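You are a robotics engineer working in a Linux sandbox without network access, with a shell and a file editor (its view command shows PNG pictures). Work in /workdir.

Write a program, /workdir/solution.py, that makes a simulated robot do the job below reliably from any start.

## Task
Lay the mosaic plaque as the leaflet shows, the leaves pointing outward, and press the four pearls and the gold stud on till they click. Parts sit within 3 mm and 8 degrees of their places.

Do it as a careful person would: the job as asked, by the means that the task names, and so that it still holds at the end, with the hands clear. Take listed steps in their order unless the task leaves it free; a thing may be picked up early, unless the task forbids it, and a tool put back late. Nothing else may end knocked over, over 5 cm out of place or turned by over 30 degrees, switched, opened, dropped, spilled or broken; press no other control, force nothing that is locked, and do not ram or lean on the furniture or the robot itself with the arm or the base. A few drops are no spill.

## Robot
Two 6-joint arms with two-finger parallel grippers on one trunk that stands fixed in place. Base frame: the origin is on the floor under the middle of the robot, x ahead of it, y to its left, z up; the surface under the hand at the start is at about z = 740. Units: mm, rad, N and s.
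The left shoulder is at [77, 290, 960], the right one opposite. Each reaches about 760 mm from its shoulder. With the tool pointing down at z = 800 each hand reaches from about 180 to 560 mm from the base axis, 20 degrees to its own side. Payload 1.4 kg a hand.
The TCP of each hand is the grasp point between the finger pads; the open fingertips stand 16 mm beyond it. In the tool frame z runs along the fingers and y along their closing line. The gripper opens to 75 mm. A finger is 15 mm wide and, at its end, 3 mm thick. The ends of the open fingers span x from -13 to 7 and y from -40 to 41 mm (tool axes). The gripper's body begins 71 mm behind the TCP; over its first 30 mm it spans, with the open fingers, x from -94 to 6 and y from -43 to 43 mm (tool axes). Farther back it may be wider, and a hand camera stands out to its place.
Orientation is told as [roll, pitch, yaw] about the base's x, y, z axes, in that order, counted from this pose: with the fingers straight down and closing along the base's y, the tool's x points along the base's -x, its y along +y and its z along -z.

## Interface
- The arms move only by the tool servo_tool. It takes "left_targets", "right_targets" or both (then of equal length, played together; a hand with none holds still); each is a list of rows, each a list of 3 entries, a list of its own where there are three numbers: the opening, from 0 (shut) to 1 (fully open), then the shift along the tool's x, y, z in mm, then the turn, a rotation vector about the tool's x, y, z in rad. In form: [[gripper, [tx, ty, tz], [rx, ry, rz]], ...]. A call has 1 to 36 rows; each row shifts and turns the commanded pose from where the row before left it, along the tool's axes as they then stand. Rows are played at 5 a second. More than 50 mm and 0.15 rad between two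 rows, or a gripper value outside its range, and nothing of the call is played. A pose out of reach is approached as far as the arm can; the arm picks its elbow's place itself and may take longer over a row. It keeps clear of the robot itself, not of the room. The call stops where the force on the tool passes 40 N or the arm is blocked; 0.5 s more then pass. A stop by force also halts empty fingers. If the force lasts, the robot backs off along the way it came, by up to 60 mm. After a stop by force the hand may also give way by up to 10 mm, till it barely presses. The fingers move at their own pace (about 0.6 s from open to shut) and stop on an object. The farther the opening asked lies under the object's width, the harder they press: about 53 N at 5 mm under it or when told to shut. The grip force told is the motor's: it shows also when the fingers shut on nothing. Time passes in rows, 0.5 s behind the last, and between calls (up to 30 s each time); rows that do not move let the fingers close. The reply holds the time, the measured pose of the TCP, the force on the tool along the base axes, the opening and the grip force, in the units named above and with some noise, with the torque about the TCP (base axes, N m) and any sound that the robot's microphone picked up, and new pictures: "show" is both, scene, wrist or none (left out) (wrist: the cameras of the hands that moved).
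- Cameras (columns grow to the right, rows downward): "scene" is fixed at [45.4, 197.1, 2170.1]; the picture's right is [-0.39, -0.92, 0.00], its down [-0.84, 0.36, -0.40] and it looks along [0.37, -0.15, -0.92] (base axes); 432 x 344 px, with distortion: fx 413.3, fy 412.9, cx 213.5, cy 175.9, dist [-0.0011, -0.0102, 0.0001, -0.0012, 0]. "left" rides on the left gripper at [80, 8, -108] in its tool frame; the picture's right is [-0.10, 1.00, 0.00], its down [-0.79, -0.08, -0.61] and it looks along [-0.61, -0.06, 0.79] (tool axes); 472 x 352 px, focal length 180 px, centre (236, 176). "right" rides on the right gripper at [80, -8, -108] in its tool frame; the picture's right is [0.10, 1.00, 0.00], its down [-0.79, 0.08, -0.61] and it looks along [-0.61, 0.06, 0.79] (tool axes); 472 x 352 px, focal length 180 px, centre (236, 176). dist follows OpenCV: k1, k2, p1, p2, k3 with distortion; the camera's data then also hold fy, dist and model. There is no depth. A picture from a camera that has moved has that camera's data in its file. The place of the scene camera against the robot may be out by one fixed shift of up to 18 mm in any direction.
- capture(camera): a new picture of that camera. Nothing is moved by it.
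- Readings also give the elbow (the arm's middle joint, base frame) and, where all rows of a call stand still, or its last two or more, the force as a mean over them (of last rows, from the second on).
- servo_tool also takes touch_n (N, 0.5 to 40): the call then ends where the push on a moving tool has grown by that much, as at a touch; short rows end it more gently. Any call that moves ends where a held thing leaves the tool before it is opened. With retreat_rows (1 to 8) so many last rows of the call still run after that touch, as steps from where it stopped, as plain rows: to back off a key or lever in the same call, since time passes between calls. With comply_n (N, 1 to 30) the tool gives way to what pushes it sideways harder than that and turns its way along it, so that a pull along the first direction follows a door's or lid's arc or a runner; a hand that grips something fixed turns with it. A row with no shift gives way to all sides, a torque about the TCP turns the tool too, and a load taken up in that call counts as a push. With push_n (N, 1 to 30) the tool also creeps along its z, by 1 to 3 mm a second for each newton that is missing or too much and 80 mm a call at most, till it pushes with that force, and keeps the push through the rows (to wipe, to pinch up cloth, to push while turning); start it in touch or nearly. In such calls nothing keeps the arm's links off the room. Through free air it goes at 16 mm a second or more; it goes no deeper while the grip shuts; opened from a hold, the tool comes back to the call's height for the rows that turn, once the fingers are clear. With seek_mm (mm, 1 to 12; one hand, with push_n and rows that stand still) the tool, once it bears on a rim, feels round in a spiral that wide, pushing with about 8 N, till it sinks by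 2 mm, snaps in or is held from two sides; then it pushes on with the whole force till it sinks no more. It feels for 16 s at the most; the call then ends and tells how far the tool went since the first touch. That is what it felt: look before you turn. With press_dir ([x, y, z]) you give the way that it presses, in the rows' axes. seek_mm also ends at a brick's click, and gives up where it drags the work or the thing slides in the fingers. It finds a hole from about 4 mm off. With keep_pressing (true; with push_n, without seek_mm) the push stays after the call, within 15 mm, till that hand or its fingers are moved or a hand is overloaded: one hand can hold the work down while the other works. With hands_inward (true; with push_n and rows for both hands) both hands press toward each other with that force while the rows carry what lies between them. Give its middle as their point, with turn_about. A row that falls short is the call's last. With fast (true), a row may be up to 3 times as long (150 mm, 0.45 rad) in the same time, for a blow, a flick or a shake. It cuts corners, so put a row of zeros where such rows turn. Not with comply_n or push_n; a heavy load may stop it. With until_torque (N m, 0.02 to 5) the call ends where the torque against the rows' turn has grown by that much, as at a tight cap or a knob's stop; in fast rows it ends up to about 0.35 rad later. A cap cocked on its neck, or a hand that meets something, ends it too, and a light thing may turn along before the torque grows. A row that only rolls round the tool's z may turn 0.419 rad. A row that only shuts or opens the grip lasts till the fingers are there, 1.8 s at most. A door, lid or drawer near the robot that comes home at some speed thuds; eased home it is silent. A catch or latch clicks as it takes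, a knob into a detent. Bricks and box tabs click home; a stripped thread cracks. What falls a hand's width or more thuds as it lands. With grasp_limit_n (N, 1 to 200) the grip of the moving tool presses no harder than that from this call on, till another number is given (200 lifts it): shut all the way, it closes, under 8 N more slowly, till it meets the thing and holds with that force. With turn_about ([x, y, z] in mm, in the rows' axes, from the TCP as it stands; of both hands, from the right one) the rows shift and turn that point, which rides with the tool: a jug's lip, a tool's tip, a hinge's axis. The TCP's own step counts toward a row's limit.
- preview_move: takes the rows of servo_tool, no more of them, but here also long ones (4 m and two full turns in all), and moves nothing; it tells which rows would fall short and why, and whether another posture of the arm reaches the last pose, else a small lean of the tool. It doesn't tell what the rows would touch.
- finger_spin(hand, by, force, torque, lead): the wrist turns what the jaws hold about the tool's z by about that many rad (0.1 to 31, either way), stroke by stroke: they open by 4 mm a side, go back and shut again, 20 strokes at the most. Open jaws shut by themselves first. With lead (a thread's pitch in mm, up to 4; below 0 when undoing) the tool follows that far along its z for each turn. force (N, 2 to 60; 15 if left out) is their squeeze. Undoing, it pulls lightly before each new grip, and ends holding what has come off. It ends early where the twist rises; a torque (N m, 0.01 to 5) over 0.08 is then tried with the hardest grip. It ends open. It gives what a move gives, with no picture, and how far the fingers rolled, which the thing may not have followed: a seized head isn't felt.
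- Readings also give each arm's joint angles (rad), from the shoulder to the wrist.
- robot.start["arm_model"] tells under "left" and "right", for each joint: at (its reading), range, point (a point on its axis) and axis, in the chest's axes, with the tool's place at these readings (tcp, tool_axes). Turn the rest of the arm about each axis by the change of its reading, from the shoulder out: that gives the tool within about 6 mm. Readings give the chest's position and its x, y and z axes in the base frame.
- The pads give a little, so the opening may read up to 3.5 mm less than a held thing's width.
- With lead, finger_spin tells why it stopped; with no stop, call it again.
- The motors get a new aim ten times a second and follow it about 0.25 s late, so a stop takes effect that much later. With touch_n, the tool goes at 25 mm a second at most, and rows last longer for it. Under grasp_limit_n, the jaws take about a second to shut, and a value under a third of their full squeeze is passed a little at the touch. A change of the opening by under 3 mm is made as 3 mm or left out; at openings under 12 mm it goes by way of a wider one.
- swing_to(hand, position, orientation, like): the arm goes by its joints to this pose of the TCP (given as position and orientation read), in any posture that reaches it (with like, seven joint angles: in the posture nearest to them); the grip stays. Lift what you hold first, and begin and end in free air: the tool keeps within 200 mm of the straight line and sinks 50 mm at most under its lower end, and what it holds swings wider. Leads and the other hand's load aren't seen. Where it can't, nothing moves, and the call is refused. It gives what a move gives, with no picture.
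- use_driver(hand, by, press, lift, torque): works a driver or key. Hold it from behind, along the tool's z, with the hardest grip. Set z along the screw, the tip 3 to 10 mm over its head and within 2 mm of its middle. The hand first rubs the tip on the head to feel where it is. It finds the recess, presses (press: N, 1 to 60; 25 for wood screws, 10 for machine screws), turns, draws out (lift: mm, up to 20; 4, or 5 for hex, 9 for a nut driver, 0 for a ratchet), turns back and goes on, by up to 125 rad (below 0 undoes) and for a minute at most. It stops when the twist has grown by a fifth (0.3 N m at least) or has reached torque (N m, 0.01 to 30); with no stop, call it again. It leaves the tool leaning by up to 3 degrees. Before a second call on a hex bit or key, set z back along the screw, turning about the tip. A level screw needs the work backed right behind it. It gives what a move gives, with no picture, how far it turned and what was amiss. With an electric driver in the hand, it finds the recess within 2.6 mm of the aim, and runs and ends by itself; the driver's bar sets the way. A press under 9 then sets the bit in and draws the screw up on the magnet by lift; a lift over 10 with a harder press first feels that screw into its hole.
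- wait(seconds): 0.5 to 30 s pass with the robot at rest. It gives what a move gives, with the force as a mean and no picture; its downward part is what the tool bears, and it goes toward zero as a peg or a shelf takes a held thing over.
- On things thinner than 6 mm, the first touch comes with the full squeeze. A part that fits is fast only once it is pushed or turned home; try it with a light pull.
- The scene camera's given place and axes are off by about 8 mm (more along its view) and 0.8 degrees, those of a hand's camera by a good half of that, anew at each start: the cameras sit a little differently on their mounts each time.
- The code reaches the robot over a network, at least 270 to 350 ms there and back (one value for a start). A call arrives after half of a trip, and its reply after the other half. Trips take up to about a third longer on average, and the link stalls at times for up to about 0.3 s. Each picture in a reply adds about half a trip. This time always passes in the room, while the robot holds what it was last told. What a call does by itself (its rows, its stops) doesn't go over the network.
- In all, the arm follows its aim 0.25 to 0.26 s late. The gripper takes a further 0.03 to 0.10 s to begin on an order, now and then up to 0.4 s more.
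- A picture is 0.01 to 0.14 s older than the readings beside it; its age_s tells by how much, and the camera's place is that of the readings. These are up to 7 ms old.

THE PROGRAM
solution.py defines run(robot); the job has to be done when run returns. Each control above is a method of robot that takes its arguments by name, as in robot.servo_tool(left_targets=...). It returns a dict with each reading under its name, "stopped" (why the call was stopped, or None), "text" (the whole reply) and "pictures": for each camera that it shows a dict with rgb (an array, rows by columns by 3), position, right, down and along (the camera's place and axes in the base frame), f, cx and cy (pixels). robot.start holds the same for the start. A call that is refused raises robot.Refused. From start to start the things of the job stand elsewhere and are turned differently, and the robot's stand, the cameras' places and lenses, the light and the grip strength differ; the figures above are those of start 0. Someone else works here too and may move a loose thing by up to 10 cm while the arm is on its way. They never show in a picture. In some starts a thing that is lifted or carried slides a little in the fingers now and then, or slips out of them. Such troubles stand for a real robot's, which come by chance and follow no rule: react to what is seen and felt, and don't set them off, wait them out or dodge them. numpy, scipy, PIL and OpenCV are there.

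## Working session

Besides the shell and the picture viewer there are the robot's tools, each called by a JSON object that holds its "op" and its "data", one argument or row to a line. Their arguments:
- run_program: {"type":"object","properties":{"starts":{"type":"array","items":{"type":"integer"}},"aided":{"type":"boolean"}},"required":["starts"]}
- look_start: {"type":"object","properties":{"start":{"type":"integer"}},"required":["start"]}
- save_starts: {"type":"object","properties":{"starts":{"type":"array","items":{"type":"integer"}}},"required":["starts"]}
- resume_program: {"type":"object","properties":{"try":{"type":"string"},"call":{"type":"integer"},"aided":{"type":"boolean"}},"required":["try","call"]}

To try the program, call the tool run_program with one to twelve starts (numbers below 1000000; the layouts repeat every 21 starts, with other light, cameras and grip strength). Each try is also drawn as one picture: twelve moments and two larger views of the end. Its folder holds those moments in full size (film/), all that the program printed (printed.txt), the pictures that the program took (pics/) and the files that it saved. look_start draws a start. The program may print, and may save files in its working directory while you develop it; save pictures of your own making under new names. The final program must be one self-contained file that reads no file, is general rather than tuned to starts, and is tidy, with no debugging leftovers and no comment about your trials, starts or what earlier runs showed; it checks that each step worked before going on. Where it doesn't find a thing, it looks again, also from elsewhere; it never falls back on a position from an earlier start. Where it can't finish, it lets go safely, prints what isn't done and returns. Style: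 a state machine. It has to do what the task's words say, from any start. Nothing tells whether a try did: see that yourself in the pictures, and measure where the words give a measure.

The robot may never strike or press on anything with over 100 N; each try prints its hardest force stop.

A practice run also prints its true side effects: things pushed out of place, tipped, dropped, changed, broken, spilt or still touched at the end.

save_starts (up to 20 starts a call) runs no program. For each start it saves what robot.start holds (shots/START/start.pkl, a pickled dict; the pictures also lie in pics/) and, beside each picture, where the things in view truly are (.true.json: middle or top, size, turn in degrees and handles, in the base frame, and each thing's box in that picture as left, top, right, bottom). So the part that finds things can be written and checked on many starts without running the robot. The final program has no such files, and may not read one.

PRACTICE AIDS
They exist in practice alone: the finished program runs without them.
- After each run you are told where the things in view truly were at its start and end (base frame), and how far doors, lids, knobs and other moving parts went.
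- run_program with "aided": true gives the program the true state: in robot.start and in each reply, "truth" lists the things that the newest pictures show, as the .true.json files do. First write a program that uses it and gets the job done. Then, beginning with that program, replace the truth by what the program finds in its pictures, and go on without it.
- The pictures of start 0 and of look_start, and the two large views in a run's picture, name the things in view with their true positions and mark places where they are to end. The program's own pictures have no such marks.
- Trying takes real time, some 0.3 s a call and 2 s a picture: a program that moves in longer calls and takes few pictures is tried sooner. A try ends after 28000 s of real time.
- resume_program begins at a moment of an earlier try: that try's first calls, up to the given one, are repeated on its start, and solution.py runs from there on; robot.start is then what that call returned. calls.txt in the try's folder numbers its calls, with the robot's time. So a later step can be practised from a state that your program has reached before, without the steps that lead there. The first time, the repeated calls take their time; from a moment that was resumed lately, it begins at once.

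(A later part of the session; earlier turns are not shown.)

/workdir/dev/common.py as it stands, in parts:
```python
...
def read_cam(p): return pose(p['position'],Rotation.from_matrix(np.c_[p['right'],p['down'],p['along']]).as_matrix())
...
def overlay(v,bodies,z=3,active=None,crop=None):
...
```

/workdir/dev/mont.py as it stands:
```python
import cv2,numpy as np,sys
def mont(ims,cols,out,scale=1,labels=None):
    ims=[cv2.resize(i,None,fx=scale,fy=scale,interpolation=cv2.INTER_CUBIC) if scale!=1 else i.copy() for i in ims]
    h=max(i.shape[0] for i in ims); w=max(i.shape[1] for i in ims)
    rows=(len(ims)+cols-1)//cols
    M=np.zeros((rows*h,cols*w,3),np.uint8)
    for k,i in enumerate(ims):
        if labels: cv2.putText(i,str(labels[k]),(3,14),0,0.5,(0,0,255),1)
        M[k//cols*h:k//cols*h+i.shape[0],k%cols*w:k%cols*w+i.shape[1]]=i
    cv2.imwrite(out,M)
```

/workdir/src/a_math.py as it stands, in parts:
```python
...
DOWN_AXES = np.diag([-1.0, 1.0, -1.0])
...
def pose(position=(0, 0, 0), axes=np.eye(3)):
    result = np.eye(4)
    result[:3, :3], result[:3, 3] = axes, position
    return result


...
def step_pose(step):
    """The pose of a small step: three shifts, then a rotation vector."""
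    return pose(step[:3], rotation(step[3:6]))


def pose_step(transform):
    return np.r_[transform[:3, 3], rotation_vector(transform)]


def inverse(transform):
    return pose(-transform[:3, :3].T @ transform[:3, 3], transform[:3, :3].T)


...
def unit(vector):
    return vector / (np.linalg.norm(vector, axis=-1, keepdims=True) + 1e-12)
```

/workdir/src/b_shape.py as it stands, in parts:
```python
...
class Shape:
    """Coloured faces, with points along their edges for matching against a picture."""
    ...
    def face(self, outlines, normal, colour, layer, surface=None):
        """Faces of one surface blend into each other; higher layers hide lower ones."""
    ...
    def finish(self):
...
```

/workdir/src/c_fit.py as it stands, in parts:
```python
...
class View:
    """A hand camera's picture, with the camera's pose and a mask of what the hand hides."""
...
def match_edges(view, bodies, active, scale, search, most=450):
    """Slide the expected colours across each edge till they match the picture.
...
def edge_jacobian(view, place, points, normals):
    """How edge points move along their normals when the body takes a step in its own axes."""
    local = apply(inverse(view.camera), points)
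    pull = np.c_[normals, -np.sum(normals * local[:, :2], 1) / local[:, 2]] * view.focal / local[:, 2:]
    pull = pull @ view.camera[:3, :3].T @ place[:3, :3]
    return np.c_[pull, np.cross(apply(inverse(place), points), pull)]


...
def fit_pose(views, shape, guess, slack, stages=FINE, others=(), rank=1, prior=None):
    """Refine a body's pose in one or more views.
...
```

{"op": "run_program", "data": {
  "starts": [3,9]
}}

```text
start 3: the program ran to its end; ended at 37 s after 18 calls; force stops 0; side effects: none; picture: runs/007_start3/film.png
truly, at the start (base frame, mm): plaque base middle [444.0, 200.0, 755.0], turned -87.0 degrees; mosaic lattice middle [545.0, 440.0, 762.0], turned -90.0 degrees; daisy tile middle [477.0, -67.0, 756.0], turned 7.0 degrees; daisy tile middle [293.0, -147.0, 748.0], turned 170.0 degrees; daisy tile middle [536.0, -221.0, 756.0], turned -9.0 degrees; daisy tile middle [564.0, 33.0, 756.0], turned -103.0 degrees; leaf tile middle [411.0, -1.0, 756.0], turned -178.0 degrees; leaf tile middle [651.0, -210.0, 754.0], turned -133.0 degrees; leaf tile middle [543.0, -133.0, 756.0], turned -85.0 degrees; leaf tile middle [609.0, -67.0, 756.0], turned -95.0 degrees; clover tile middle [261.0, 30.0, 748.0], turned 101.0 degrees; clover tile middle [366.0, -224.0, 754.0], turned -165.0 degrees; clover tile middle [477.0, -1.0, 756.0], turned -84.0 degrees; clover tile middle [543.0, -67.0, 756.0], turned 180.0 degrees; pegged tile middle [477.0, -133.0, 760.0], turned -91.0 degrees; corner pearl middle [406.0, 502.0, 755.0], turned 121.0 degrees
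truly, at the end (base frame, mm): plaque base middle [444.0, 200.0, 755.0], turned -87.0 degrees; mosaic lattice middle [545.0, 440.0, 762.0], turned -90.0 degrees; daisy tile middle [477.0, -67.0, 756.0], turned 7.0 degrees; daisy tile middle [293.0, -147.0, 748.0], turned 170.0 degrees; daisy tile middle [536.0, -221.0, 756.0], turned -9.0 degrees; daisy tile middle [564.0, 33.0, 756.0], turned -103.0 degrees; leaf tile middle [411.0, -1.0, 756.0], turned -178.0 degrees; leaf tile middle [651.0, -210.0, 754.0], turned -133.0 degrees; leaf tile middle [543.0, -133.0, 756.0], turned -85.0 degrees; leaf tile middle [609.0, -67.0, 756.0], turned -95.0 degrees; clover tile middle [261.0, 30.0, 748.0], turned 101.0 degrees; clover tile middle [366.0, -224.0, 754.0], turned -165.0 degrees; clover tile middle [477.0, -1.0, 756.0], turned -84.0 degrees; clover tile middle [543.0, -67.0, 756.0], turned 180.0 degrees; pegged tile middle [477.0, -133.0, 760.0], turned -91.0 degrees; corner pearl middle [406.0, 502.0, 755.0], turned 121.0 degrees
reach [330, -30, 900]
reach [330, -20, 890]

start 9: the program ran to its end; ended at 36 s after 18 calls; force stops 0; side effects: none; picture: runs/007_start9/film.png
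truly, at the start (base frame, mm): plaque base middle [440.0, 33.0, 755.0], turned 178.0 degrees; mosaic lattice middle [587.0, 287.0, 762.0], turned -91.0 degrees; daisy tile middle [536.0, -218.0, 756.0], turned 8.0 degrees; daisy tile middle [472.0, -286.0, 756.0], turned 2.0 degrees; daisy tile middle [595.0, -370.0, 756.0], turned 174.0 degrees; daisy tile middle [607.0, -128.0, 756.0], turned 74.0 degrees; leaf tile middle [352.0, -150.0, 748.0], turned -48.0 degrees; leaf tile middle [677.0, -313.0, 756.0], turned 35.0 degrees; leaf tile middle [386.0, -273.0, 748.0], turned 133.0 degrees; leaf tile middle [668.0, -215.0, 756.0], turned -94.0 degrees; clover tile middle [470.0, -220.0, 756.0], turned -83.0 degrees; clover tile middle [513.0, -363.0, 756.0], turned 52.0 degrees; clover tile middle [535.0, -152.0, 756.0], turned -82.0 degrees; clover tile middle [602.0, -217.0, 756.0], turned -179.0 degrees; pegged tile middle [396.0, -356.0, 752.0], turned -176.0 degrees; corner pearl middle [451.0, 366.0, 755.0], turned 179.0 degrees
truly, at the end (base frame, mm): plaque base middle [440.0, 33.0, 755.0], turned 178.0 degrees; mosaic lattice middle [587.0, 287.0, 762.0], turned -91.0 degrees; daisy tile middle [536.0, -218.0, 756.0], turned 8.0 degrees; daisy tile middle [472.0, -286.0, 756.0], turned 2.0 degrees; daisy tile middle [595.0, -370.0, 756.0], turned 174.0 degrees; daisy tile middle [607.0, -128.0, 756.0], turned 74.0 degrees; leaf tile middle [352.0, -150.0, 748.0], turned -48.0 degrees; leaf tile middle [677.0, -313.0, 756.0], turned 35.0 degrees; leaf tile middle [386.0, -273.0, 748.0], turned 133.0 degrees; leaf tile middle [668.0, -215.0, 756.0], turned -94.0 degrees; clover tile middle [470.0, -220.0, 756.0], turned -83.0 degrees; clover tile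 middle [513.0, -363.0, 756.0], turned 52.0 degrees; clover tile middle [535.0, -152.0, 756.0], turned -82.0 degrees; clover tile middle [602.0, -217.0, 756.0], turned -179.0 degrees; pegged tile middle [396.0, -356.0, 752.0], turned -176.0 degrees; corner pearl middle [451.0, 366.0, 755.0], turned 179.0 degrees
reach [330, -30, 900]
reach [330, -20, 890]
reach [370, -30, 900]
```

```bash
cd /workdir; python3 -c "
import pickle,cv2,sys,numpy as np
sys.path.insert(0,'dev')
from mont import *
S,L=pickle.load(open('runs/007_start3/log.pkl','rb'))
ims=[cv2.rotate(((x[2]['pictures'][x[1]]['rgb'][:,:,::-1]/255)**.6*255).astype(np.uint8),cv2.ROTATE_180)[60:330,90:380] for x in L if x[0]=='other']
mont(ims[:2],2,'v/a.png',3)
"
```

```text
(no output)
```

View /workdir/v/a.png

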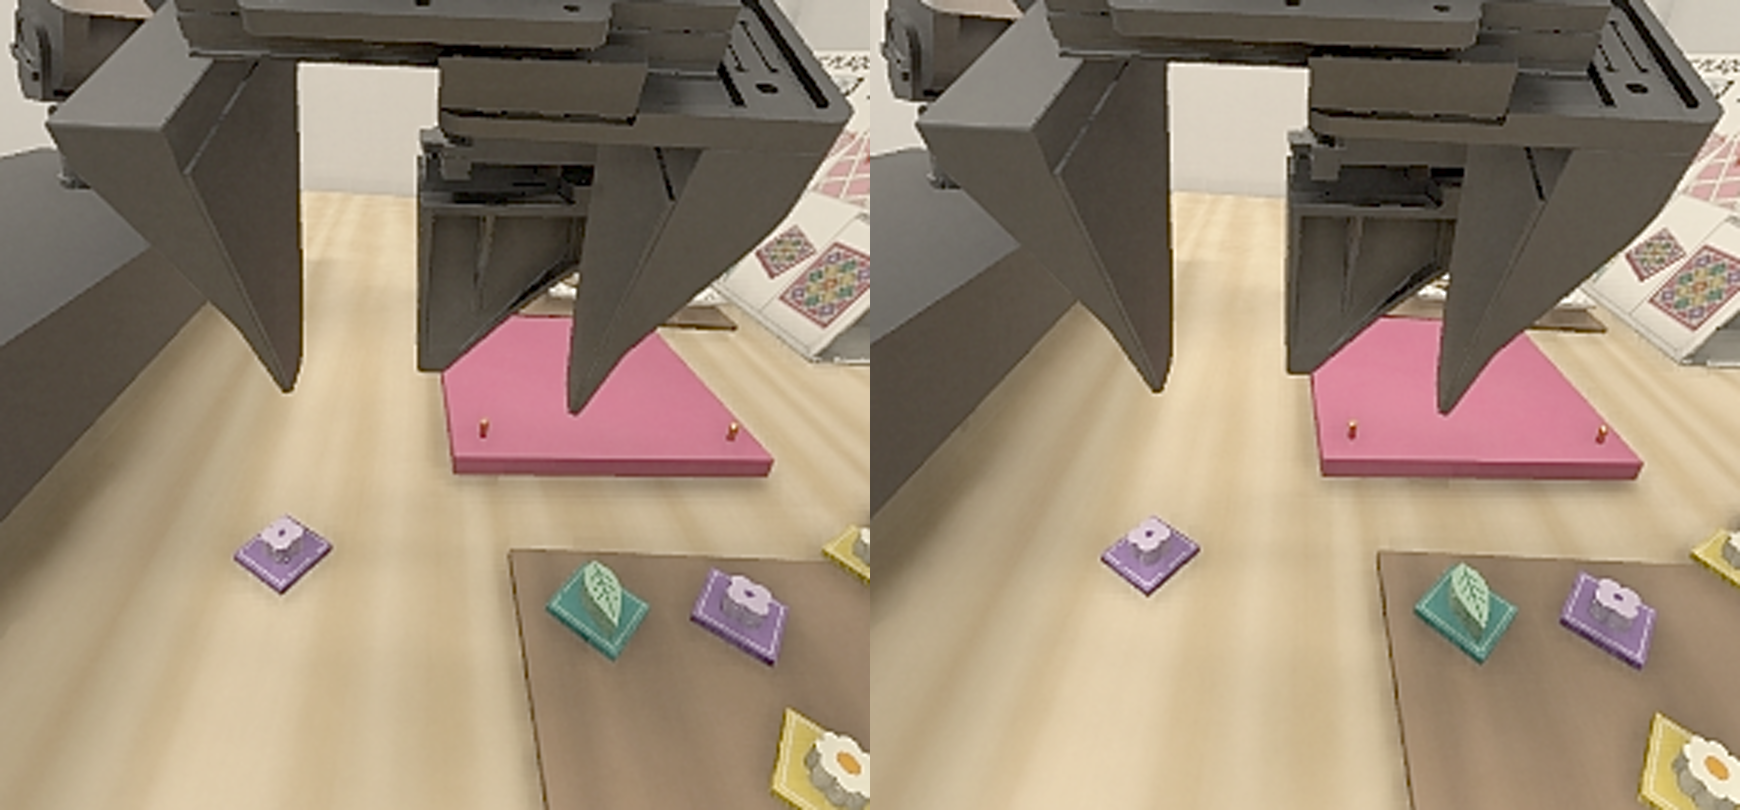

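```bash
cd /workdir; python3 -c "
import pickle,cv2,sys,numpy as np
sys.path.insert(0,'dev')
from mont import *
ims=[]
for run in ['007_start3','007_start9']:
  S,L=pickle.load(open(f'runs/{run}/log.pkl','rb'))
  for x in L:
    if x[0]=='other':
        print([l for l in x[2]['text'].split('\n') if 'reach' in l],x[2]['right_position'],x[2]['right_orientation'])
        ims.append(cv2.rotate(((x[2]['pictures'][x[1]]['rgb'][:,:,::-1]/255)**.6*255).astype(np.uint8),cv2.ROTATE_180)[70:230,160:320])
mont([ims[i] for i in (2,3,6)],3,'v/a.png',4)
"
```

```text
['right hand out of reach, approached as far as the arm can: row 12 (row 12: the arm would meet the other arm; short by 14.0 mm and 0.087 rad)'] [326.7, -45.5, 898.7] [0.026, -0.41, 1.466]
['right hand out of reach, approached as far as the arm can: row 1 (row 1: the arm would meet the other arm; short by 6.0 mm and 0.14 rad)'] [327.2, -45.1, 898.6] [0.024, -0.412, 1.466]
[] [365.4, -58.2, 906.6] [-0.085, -0.581, 1.862]
[] [297.7, -52.4, 906.7] [0.127, -0.564, 1.075]
['right hand out of reach, approached as far as the arm can: row 12 (row 12: the arm would meet the other arm; short by 12.0 mm and 0.087 rad)'] [328.3, -49.3, 900.5] [0.026, -0.41, 1.454]
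['right hand out of reach, approached as far as the arm can: row 1 (row 1: the arm would meet the other arm; short by 7.0 mm and 0.14 rad)'] [328.5, -49.0, 900.5] [0.026, -0.41, 1.454]
['right hand out of reach, approached as far as the arm can: row 3 (row 3: the arm would meet the other arm; short by 10.0 mm and 0.087 rad)'] [358.3, -54.7, 905.4] [-0.049, -0.542, 1.766]
[] [289.5, -43.0, 904.9] [0.112, -0.522, 1.005]
```

View /workdir/v/a.png

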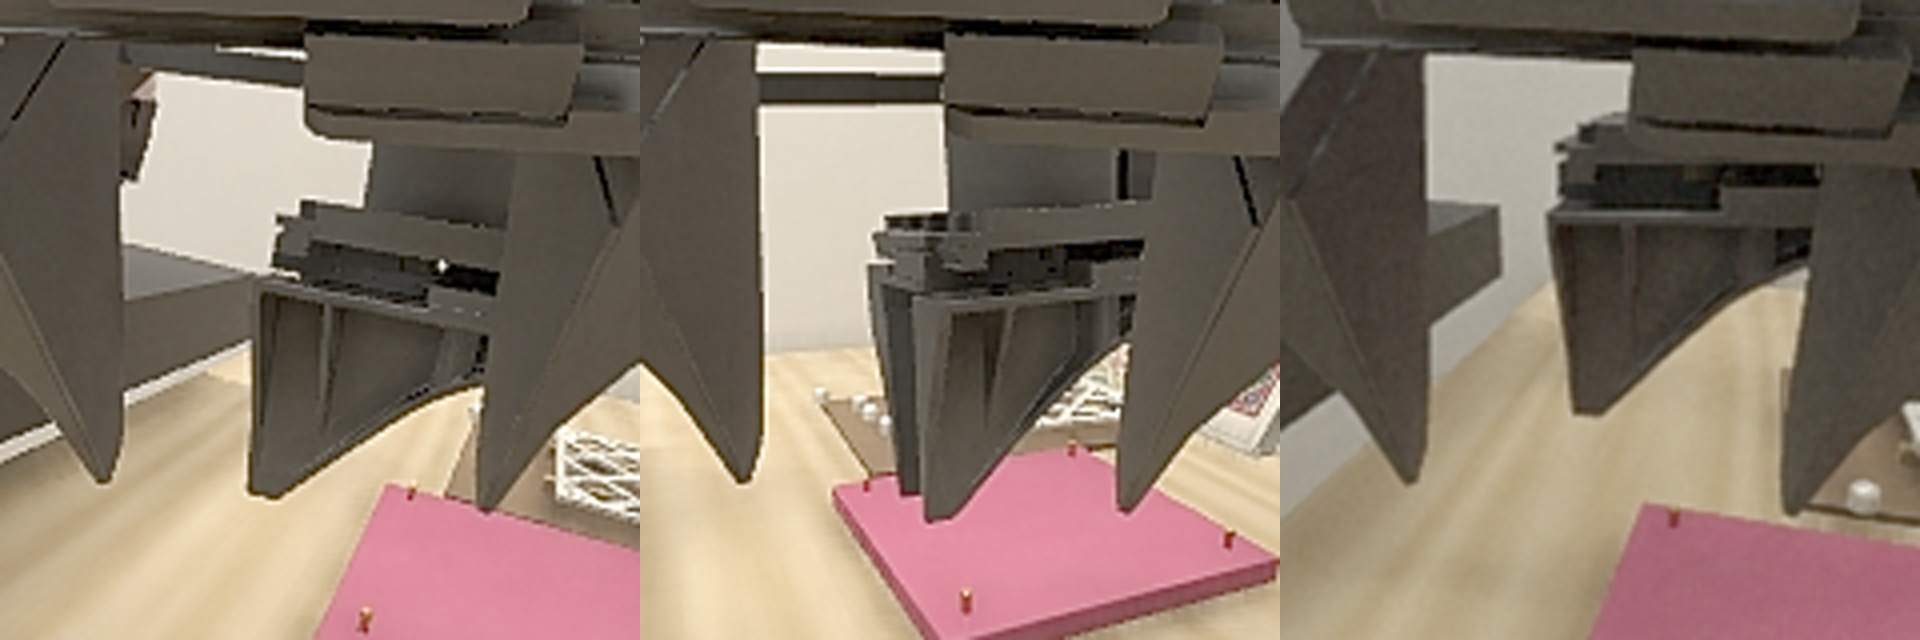

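```bash
cd /workdir; cat >> dev/common.py <<'EOF'
def geom_fit2(build,g,names,items,searches,hold=1.0):
    """items: dict(views=[(view,arg)],pose,prior,slack)"""
    g0=dict(g)
    for s in searches:
        cache={}
        def get(arg):
            if arg not in cache:
                sh=build(g,arg); D=[]
                for n in names:
                    g2=dict(g); g2[n]+=0.01; dv=(build(g2,arg).vertices-sh.vertices)/0.01
                    D.append(dv[sh.edge_ends[:,0]]*(1-sh.edge_share[:,None])+dv[sh.edge_ends[:,1]]*sh.edge_share[:,None])
                cache[arg]=sh,np.array(D)
            return cache[arg]
        H=np.eye(len(names))*hold; b=hold*np.array([g0[n]-g[n] for n in names]); sc=[]; back=[]
        for it in items:
            P=it['pose']; Js=[];rs=[];ws=[]
            for v,arg in it['views']:
                sh,D=get(arg); m=match_edges(v,[(sh,P,1)],1,1 if s<5 else 2,s,500)
                if m is None: continue
                Jp=edge_jacobian(v,P,m['points'],m['normals']); Jg=np.einsum('nk,pnk->np',Jp[:,:3],D[:,m['sample']])
                Js.append(np.c_[Jp,Jg]); rs.append(m['offset']); ws.append(m['good']/(1+(m['offset']/(s*0.5))**2)**2/(2*m['sigma'])**2); sc.append(np.mean(m['good']&(abs(m['offset'])<.5)))
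            if not Js: continue
            Jm=np.concatenate(Js);r=np.concatenate(rs);w=np.concatenate(ws); St=np.diag(1/np.array(it['slack'],float)**2)
            A=Jm.T@(Jm*w[:,None]); c=Jm.T@(w*r); A[:6,:6]+=St; c[:6]-=St@pose_step(inverse(it['prior'])@P)
            X=np.linalg.solve(A[:6,:6],np.c_[A[:6,6:],c[:6]]); H+=A[6:,6:]-A[6:,:6]@X[:,:-1]; b+=c[6:]-A[6:,:6]@X[:,-1]; back.append((it,X))
        d=np.linalg.solve(H,b)
        for n,x in zip(names,d): g[n]+=x
        for it,X in back: it['pose']=it['pose']@step_pose(X[:,-1]-X[:,:-1]@d)
    print('score %.2f'%np.mean(sc),{n:round(float(g[n]),2) for n in names})
def read_tool(r,side): return pose(r[side+'_position'],Rotation.from_euler('xyz',r[side+'_orientation']).as_matrix()@DOWN_AXES)
EOF
cat > dev/t9.py <<'EOF'
from common import *
F=dict(z0=16,z1=5,z2=-12,z3=-35,z4=-52, n0=6,n1=6,n2=6,n3=6,n4=6, f0=-3,f1=-13,f2=-28,f3=-49,f4=-70, o0=1.5,o1=4,o2=8,o3=20,o4=29, i0=0,i1=0,i2=0,i3=1,i4=2)
def fingers(g,gap):
    s=Shape(1.5,1.0)
    for sg in(-1,1):
        rings=[np.array([(g['n%d'%k],sg*(gap/2+g['i%d'%k]),g['z%d'%k]),(g['n%d'%k],sg*(gap/2+g['o%d'%k]),g['z%d'%k]),(g['f%d'%k],sg*(gap/2+g['o%d'%k]),g['z%d'%k]),(g['f%d'%k],sg*(gap/2+g['i%d'%k]),g['z%d'%k])]) for k in range(5)]
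        for a,b in zip(rings,rings[1:]):
            mid=(a.mean(0)+b.mean(0))/2
            for k in range(4):
                quad=np.array([a[k],a[(k+1)%4],b[(k+1)%4],b[k]]); n=unit(np.cross(quad[2]-quad[0],quad[3]-quad[1])); n*=np.sign(n@(quad.mean(0)-mid))
                s.face([quad],n,(45,43,40),0,'finger')
    return s.finish()
items=[]
def add(rs,side):
    vs=[]
    for r in rs:
        p=r['pictures'][side]; v=View(p,inverse(read_tool(r,side))@read_cam(p)); v.hidden[232:]=1; vs.append((v,round(max(r[side+'_finger_gap'],0))*1.0 if 0 else r[side+'_finger_gap']))
    items.append(dict(views=vs,pose=np.eye(4),prior=np.eye(4),slack=[3,3,3,.006,.006,.006],side=side))
for run in['007_start3','007_start9']:
    S,L=pickle.load(open(f'runs/{run}/log.pkl','rb'))
    for side in('left','right'): add([x[2] for x in L if x[0]=='own' and x[1]==side],side)
for run in['006_start0','006_start4','006_start15']:
    S,L=pickle.load(open(f'runs/{run}/log.pkl','rb'))
    add([L[i][3] for i in(14,15,16,17,22,24)],'left'); add([L[i][3] for i in(28,29,30,31,36,37)],'right')
for s in range(20):
    if s in(0,3,4,9,15): continue
    S=pickle.load(open(f'shots/{s}/start.pkl','rb'))
    for side in('left','right'): add([S],side)
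for it in items:
    v,gap=it['views'][0]; it['pose']=fit_pose([v],fingers(F,gap),np.eye(4),it['slack'],((3,16),(3,9),(2,6),(2,4))).pose
geom_fit2(fingers,F,[k for k in F if k not in('z0','z1','z3','z4','i0')],items,(6,6,4,3,2,2,1.5,1.5,1.5,1.5))
X=np.array([pose_step(it['pose']) for it in items]); print(X.mean(0),X.std(0)*[1,1,1,57,57,57]); print(X[:10]*[1,1,1,57,57,57])
for side in('left','right'): print(np.mean([pose_step(it['views'][0][0].camera) for it in items if it['side']==side],0).round(4).tolist())
pickle.dump((F,items[:10]),open('dev/fingers.pkl','wb'))
ims=[cv2.rotate(overlay(v,[(fingers(F,gap),it['pose'],1)],3),cv2.ROTATE_180)[420:750,330:1130] for it in items[:2] for v,gap in it['views'][::3]]
mont(ims,2,'v/a.png')
EOF
time python3 dev/t9.py
```

```text
score 0.66 {'z2': -11.76, 'n0': 6.35, 'n1': 6.68, 'n2': 7.11, 'n3': 7.47, 'n4': 7.8, 'f0': -4.37, 'f1': -15.27, 'f2': -29.88, 'f3': -50.84, 'f4': -70.0, 'o0': 2.66, 'o1': 4.37, 'o2': 7.09, 'o3': 16.56, 'o4': 23.2, 'i1': 0.1, 'i2': 0.92, 'i3': 2.39, 'i4': 3.07}
[-0.44  0.56 -1.45 -0.    0.   -0.  ] [4.25 2.52 5.58 0.27 0.28 0.36]
[[ 3.38 -0.5  -2.9   0.04  0.19  0.25]
 [-3.17  2.43  1.11 -0.13  0.4  -0.66]
 [ 1.93 -0.85  3.64 -0.88 -0.22 -0.39]
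 [-3.79 -3.19  2.04 -0.18 -0.13 -0.22]
 [ 1.38  7.25 -9.54 -0.1  -0.23  0.22]
 [-3.48  2.93 -2.85 -0.25 -0.27 -0.59]
 [ 7.44  4.45 -5.77 -0.37 -0.11 -1.4 ]
 [ 1.38 -4.41 -3.16 -0.05  0.29 -0.29]
 [ 2.43  1.29 -6.09  0.02  0.19  0.85]
 [-1.49 -1.58 -7.35 -0.01 -0.21 -0.43]]
[79.8915, 7.8457, -108.0659, -0.4965, -0.5472, 1.6016]
[79.8502, -7.7494, -107.6598, -0.533, -0.4836, 1.4153]
real	0m14.472s
user	0m13.617s
sys	0m0.654s
```

View /workdir/v/a.png

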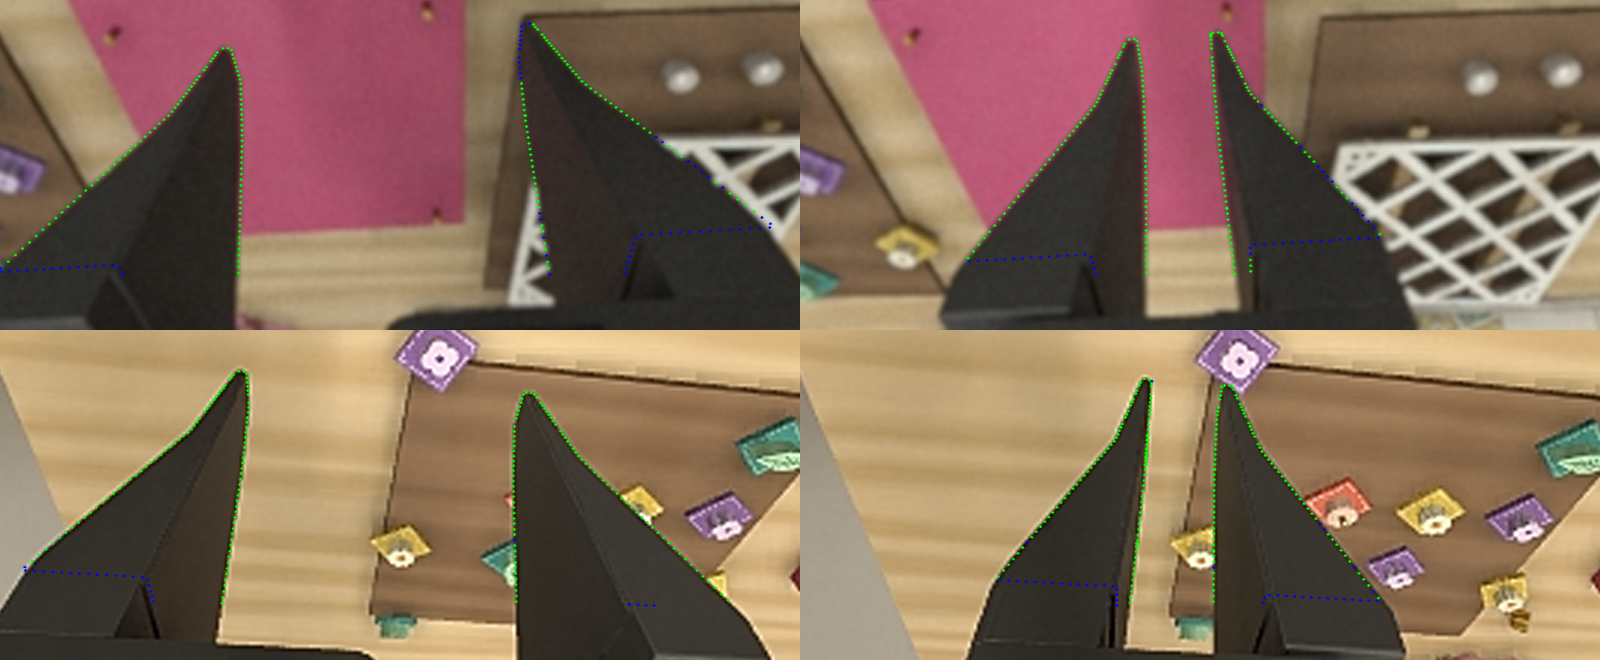

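```bash
cd /workdir && ls && ls src dev runs && wc -l src/*.py dev/*.py && cat src/a_math.py
```

```text
dev
pics
runs
shots
solution.py
src
start0
truth.txt
v
dev:
cal.pkl
common.py
fingers.pkl
kin.py
lib0.py
lib1.py
mont.py
parts0.py
t1.py
t2.py
t3.py
t4.py
t5.py
t6.py
t7.py
t8.py
t9.py
tiles.pkl

runs:
002_start1
003_start0
004_start0
005_start0
005_start1
005_start2
006_start0
006_start15
006_start4
007_start3
007_start9

src:
a_math.py
b_shape.py
c_fit.py
   65 src/a_math.py
   98 src/b_shape.py
  254 src/c_fit.py
   84 dev/common.py
   37 dev/kin.py
   25 dev/lib0.py
   21 dev/lib1.py
   10 dev/mont.py
   37 dev/parts0.py
   27 dev/t1.py
   13 dev/t2.py
   19 dev/t3.py
   19 dev/t4.py
   37 dev/t5.py
   48 dev/t6.py
   12 dev/t7.py
    7 dev/t8.py
   36 dev/t9.py
  849 total
import cv2
import numpy as np
from scipy.optimize import least_squares
from scipy.spatial.transform import Rotation

cv2.setNumThreads(1)

# ---------------------------------------------------------------------------
# Poses: 4 x 4 matrices, in mm and rad
# ---------------------------------------------------------------------------

UP = np.array([0.0, 0.0, 1.0])
DOWN_AXES = np.diag([-1.0, 1.0, -1.0])


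def rotation(vector):
    return cv2.Rodrigues(np.asarray(vector, float))[0]


def rotation_vector(matrix):
    return Rotation.from_matrix(matrix[:3, :3]).as_rotvec()


def pose(position=(0, 0, 0), axes=np.eye(3)):
    result = np.eye(4)
    result[:3, :3], result[:3, 3] = axes, position
    return result


def flat_pose(x, y, z, yaw=0.0):
    return pose((x, y, z), rotation(UP * yaw))


def step_pose(step):
    """The pose of a small step: three shifts, then a rotation vector."""
    return pose(step[:3], rotation(step[3:6]))


def pose_step(transform):
    return np.r_[transform[:3, 3], rotation_vector(transform)]


def inverse(transform):
    return pose(-transform[:3, :3].T @ transform[:3, 3], transform[:3, :3].T)


def apply(transform, points):
    return np.asarray(points, float) @ transform[:3, :3].T + transform[:3, 3]


def yaw_of(transform):
    return np.arctan2(transform[1, 0], transform[0, 0])


def tilt_of(transform):
    return np.arccos(np.clip(transform[2, 2], -1, 1))


def wrap(angle, period=2 * np.pi):
    return (angle + period / 2) % period - period / 2


def unit(vector):
    return vector / (np.linalg.norm(vector, axis=-1, keepdims=True) + 1e-12)
```

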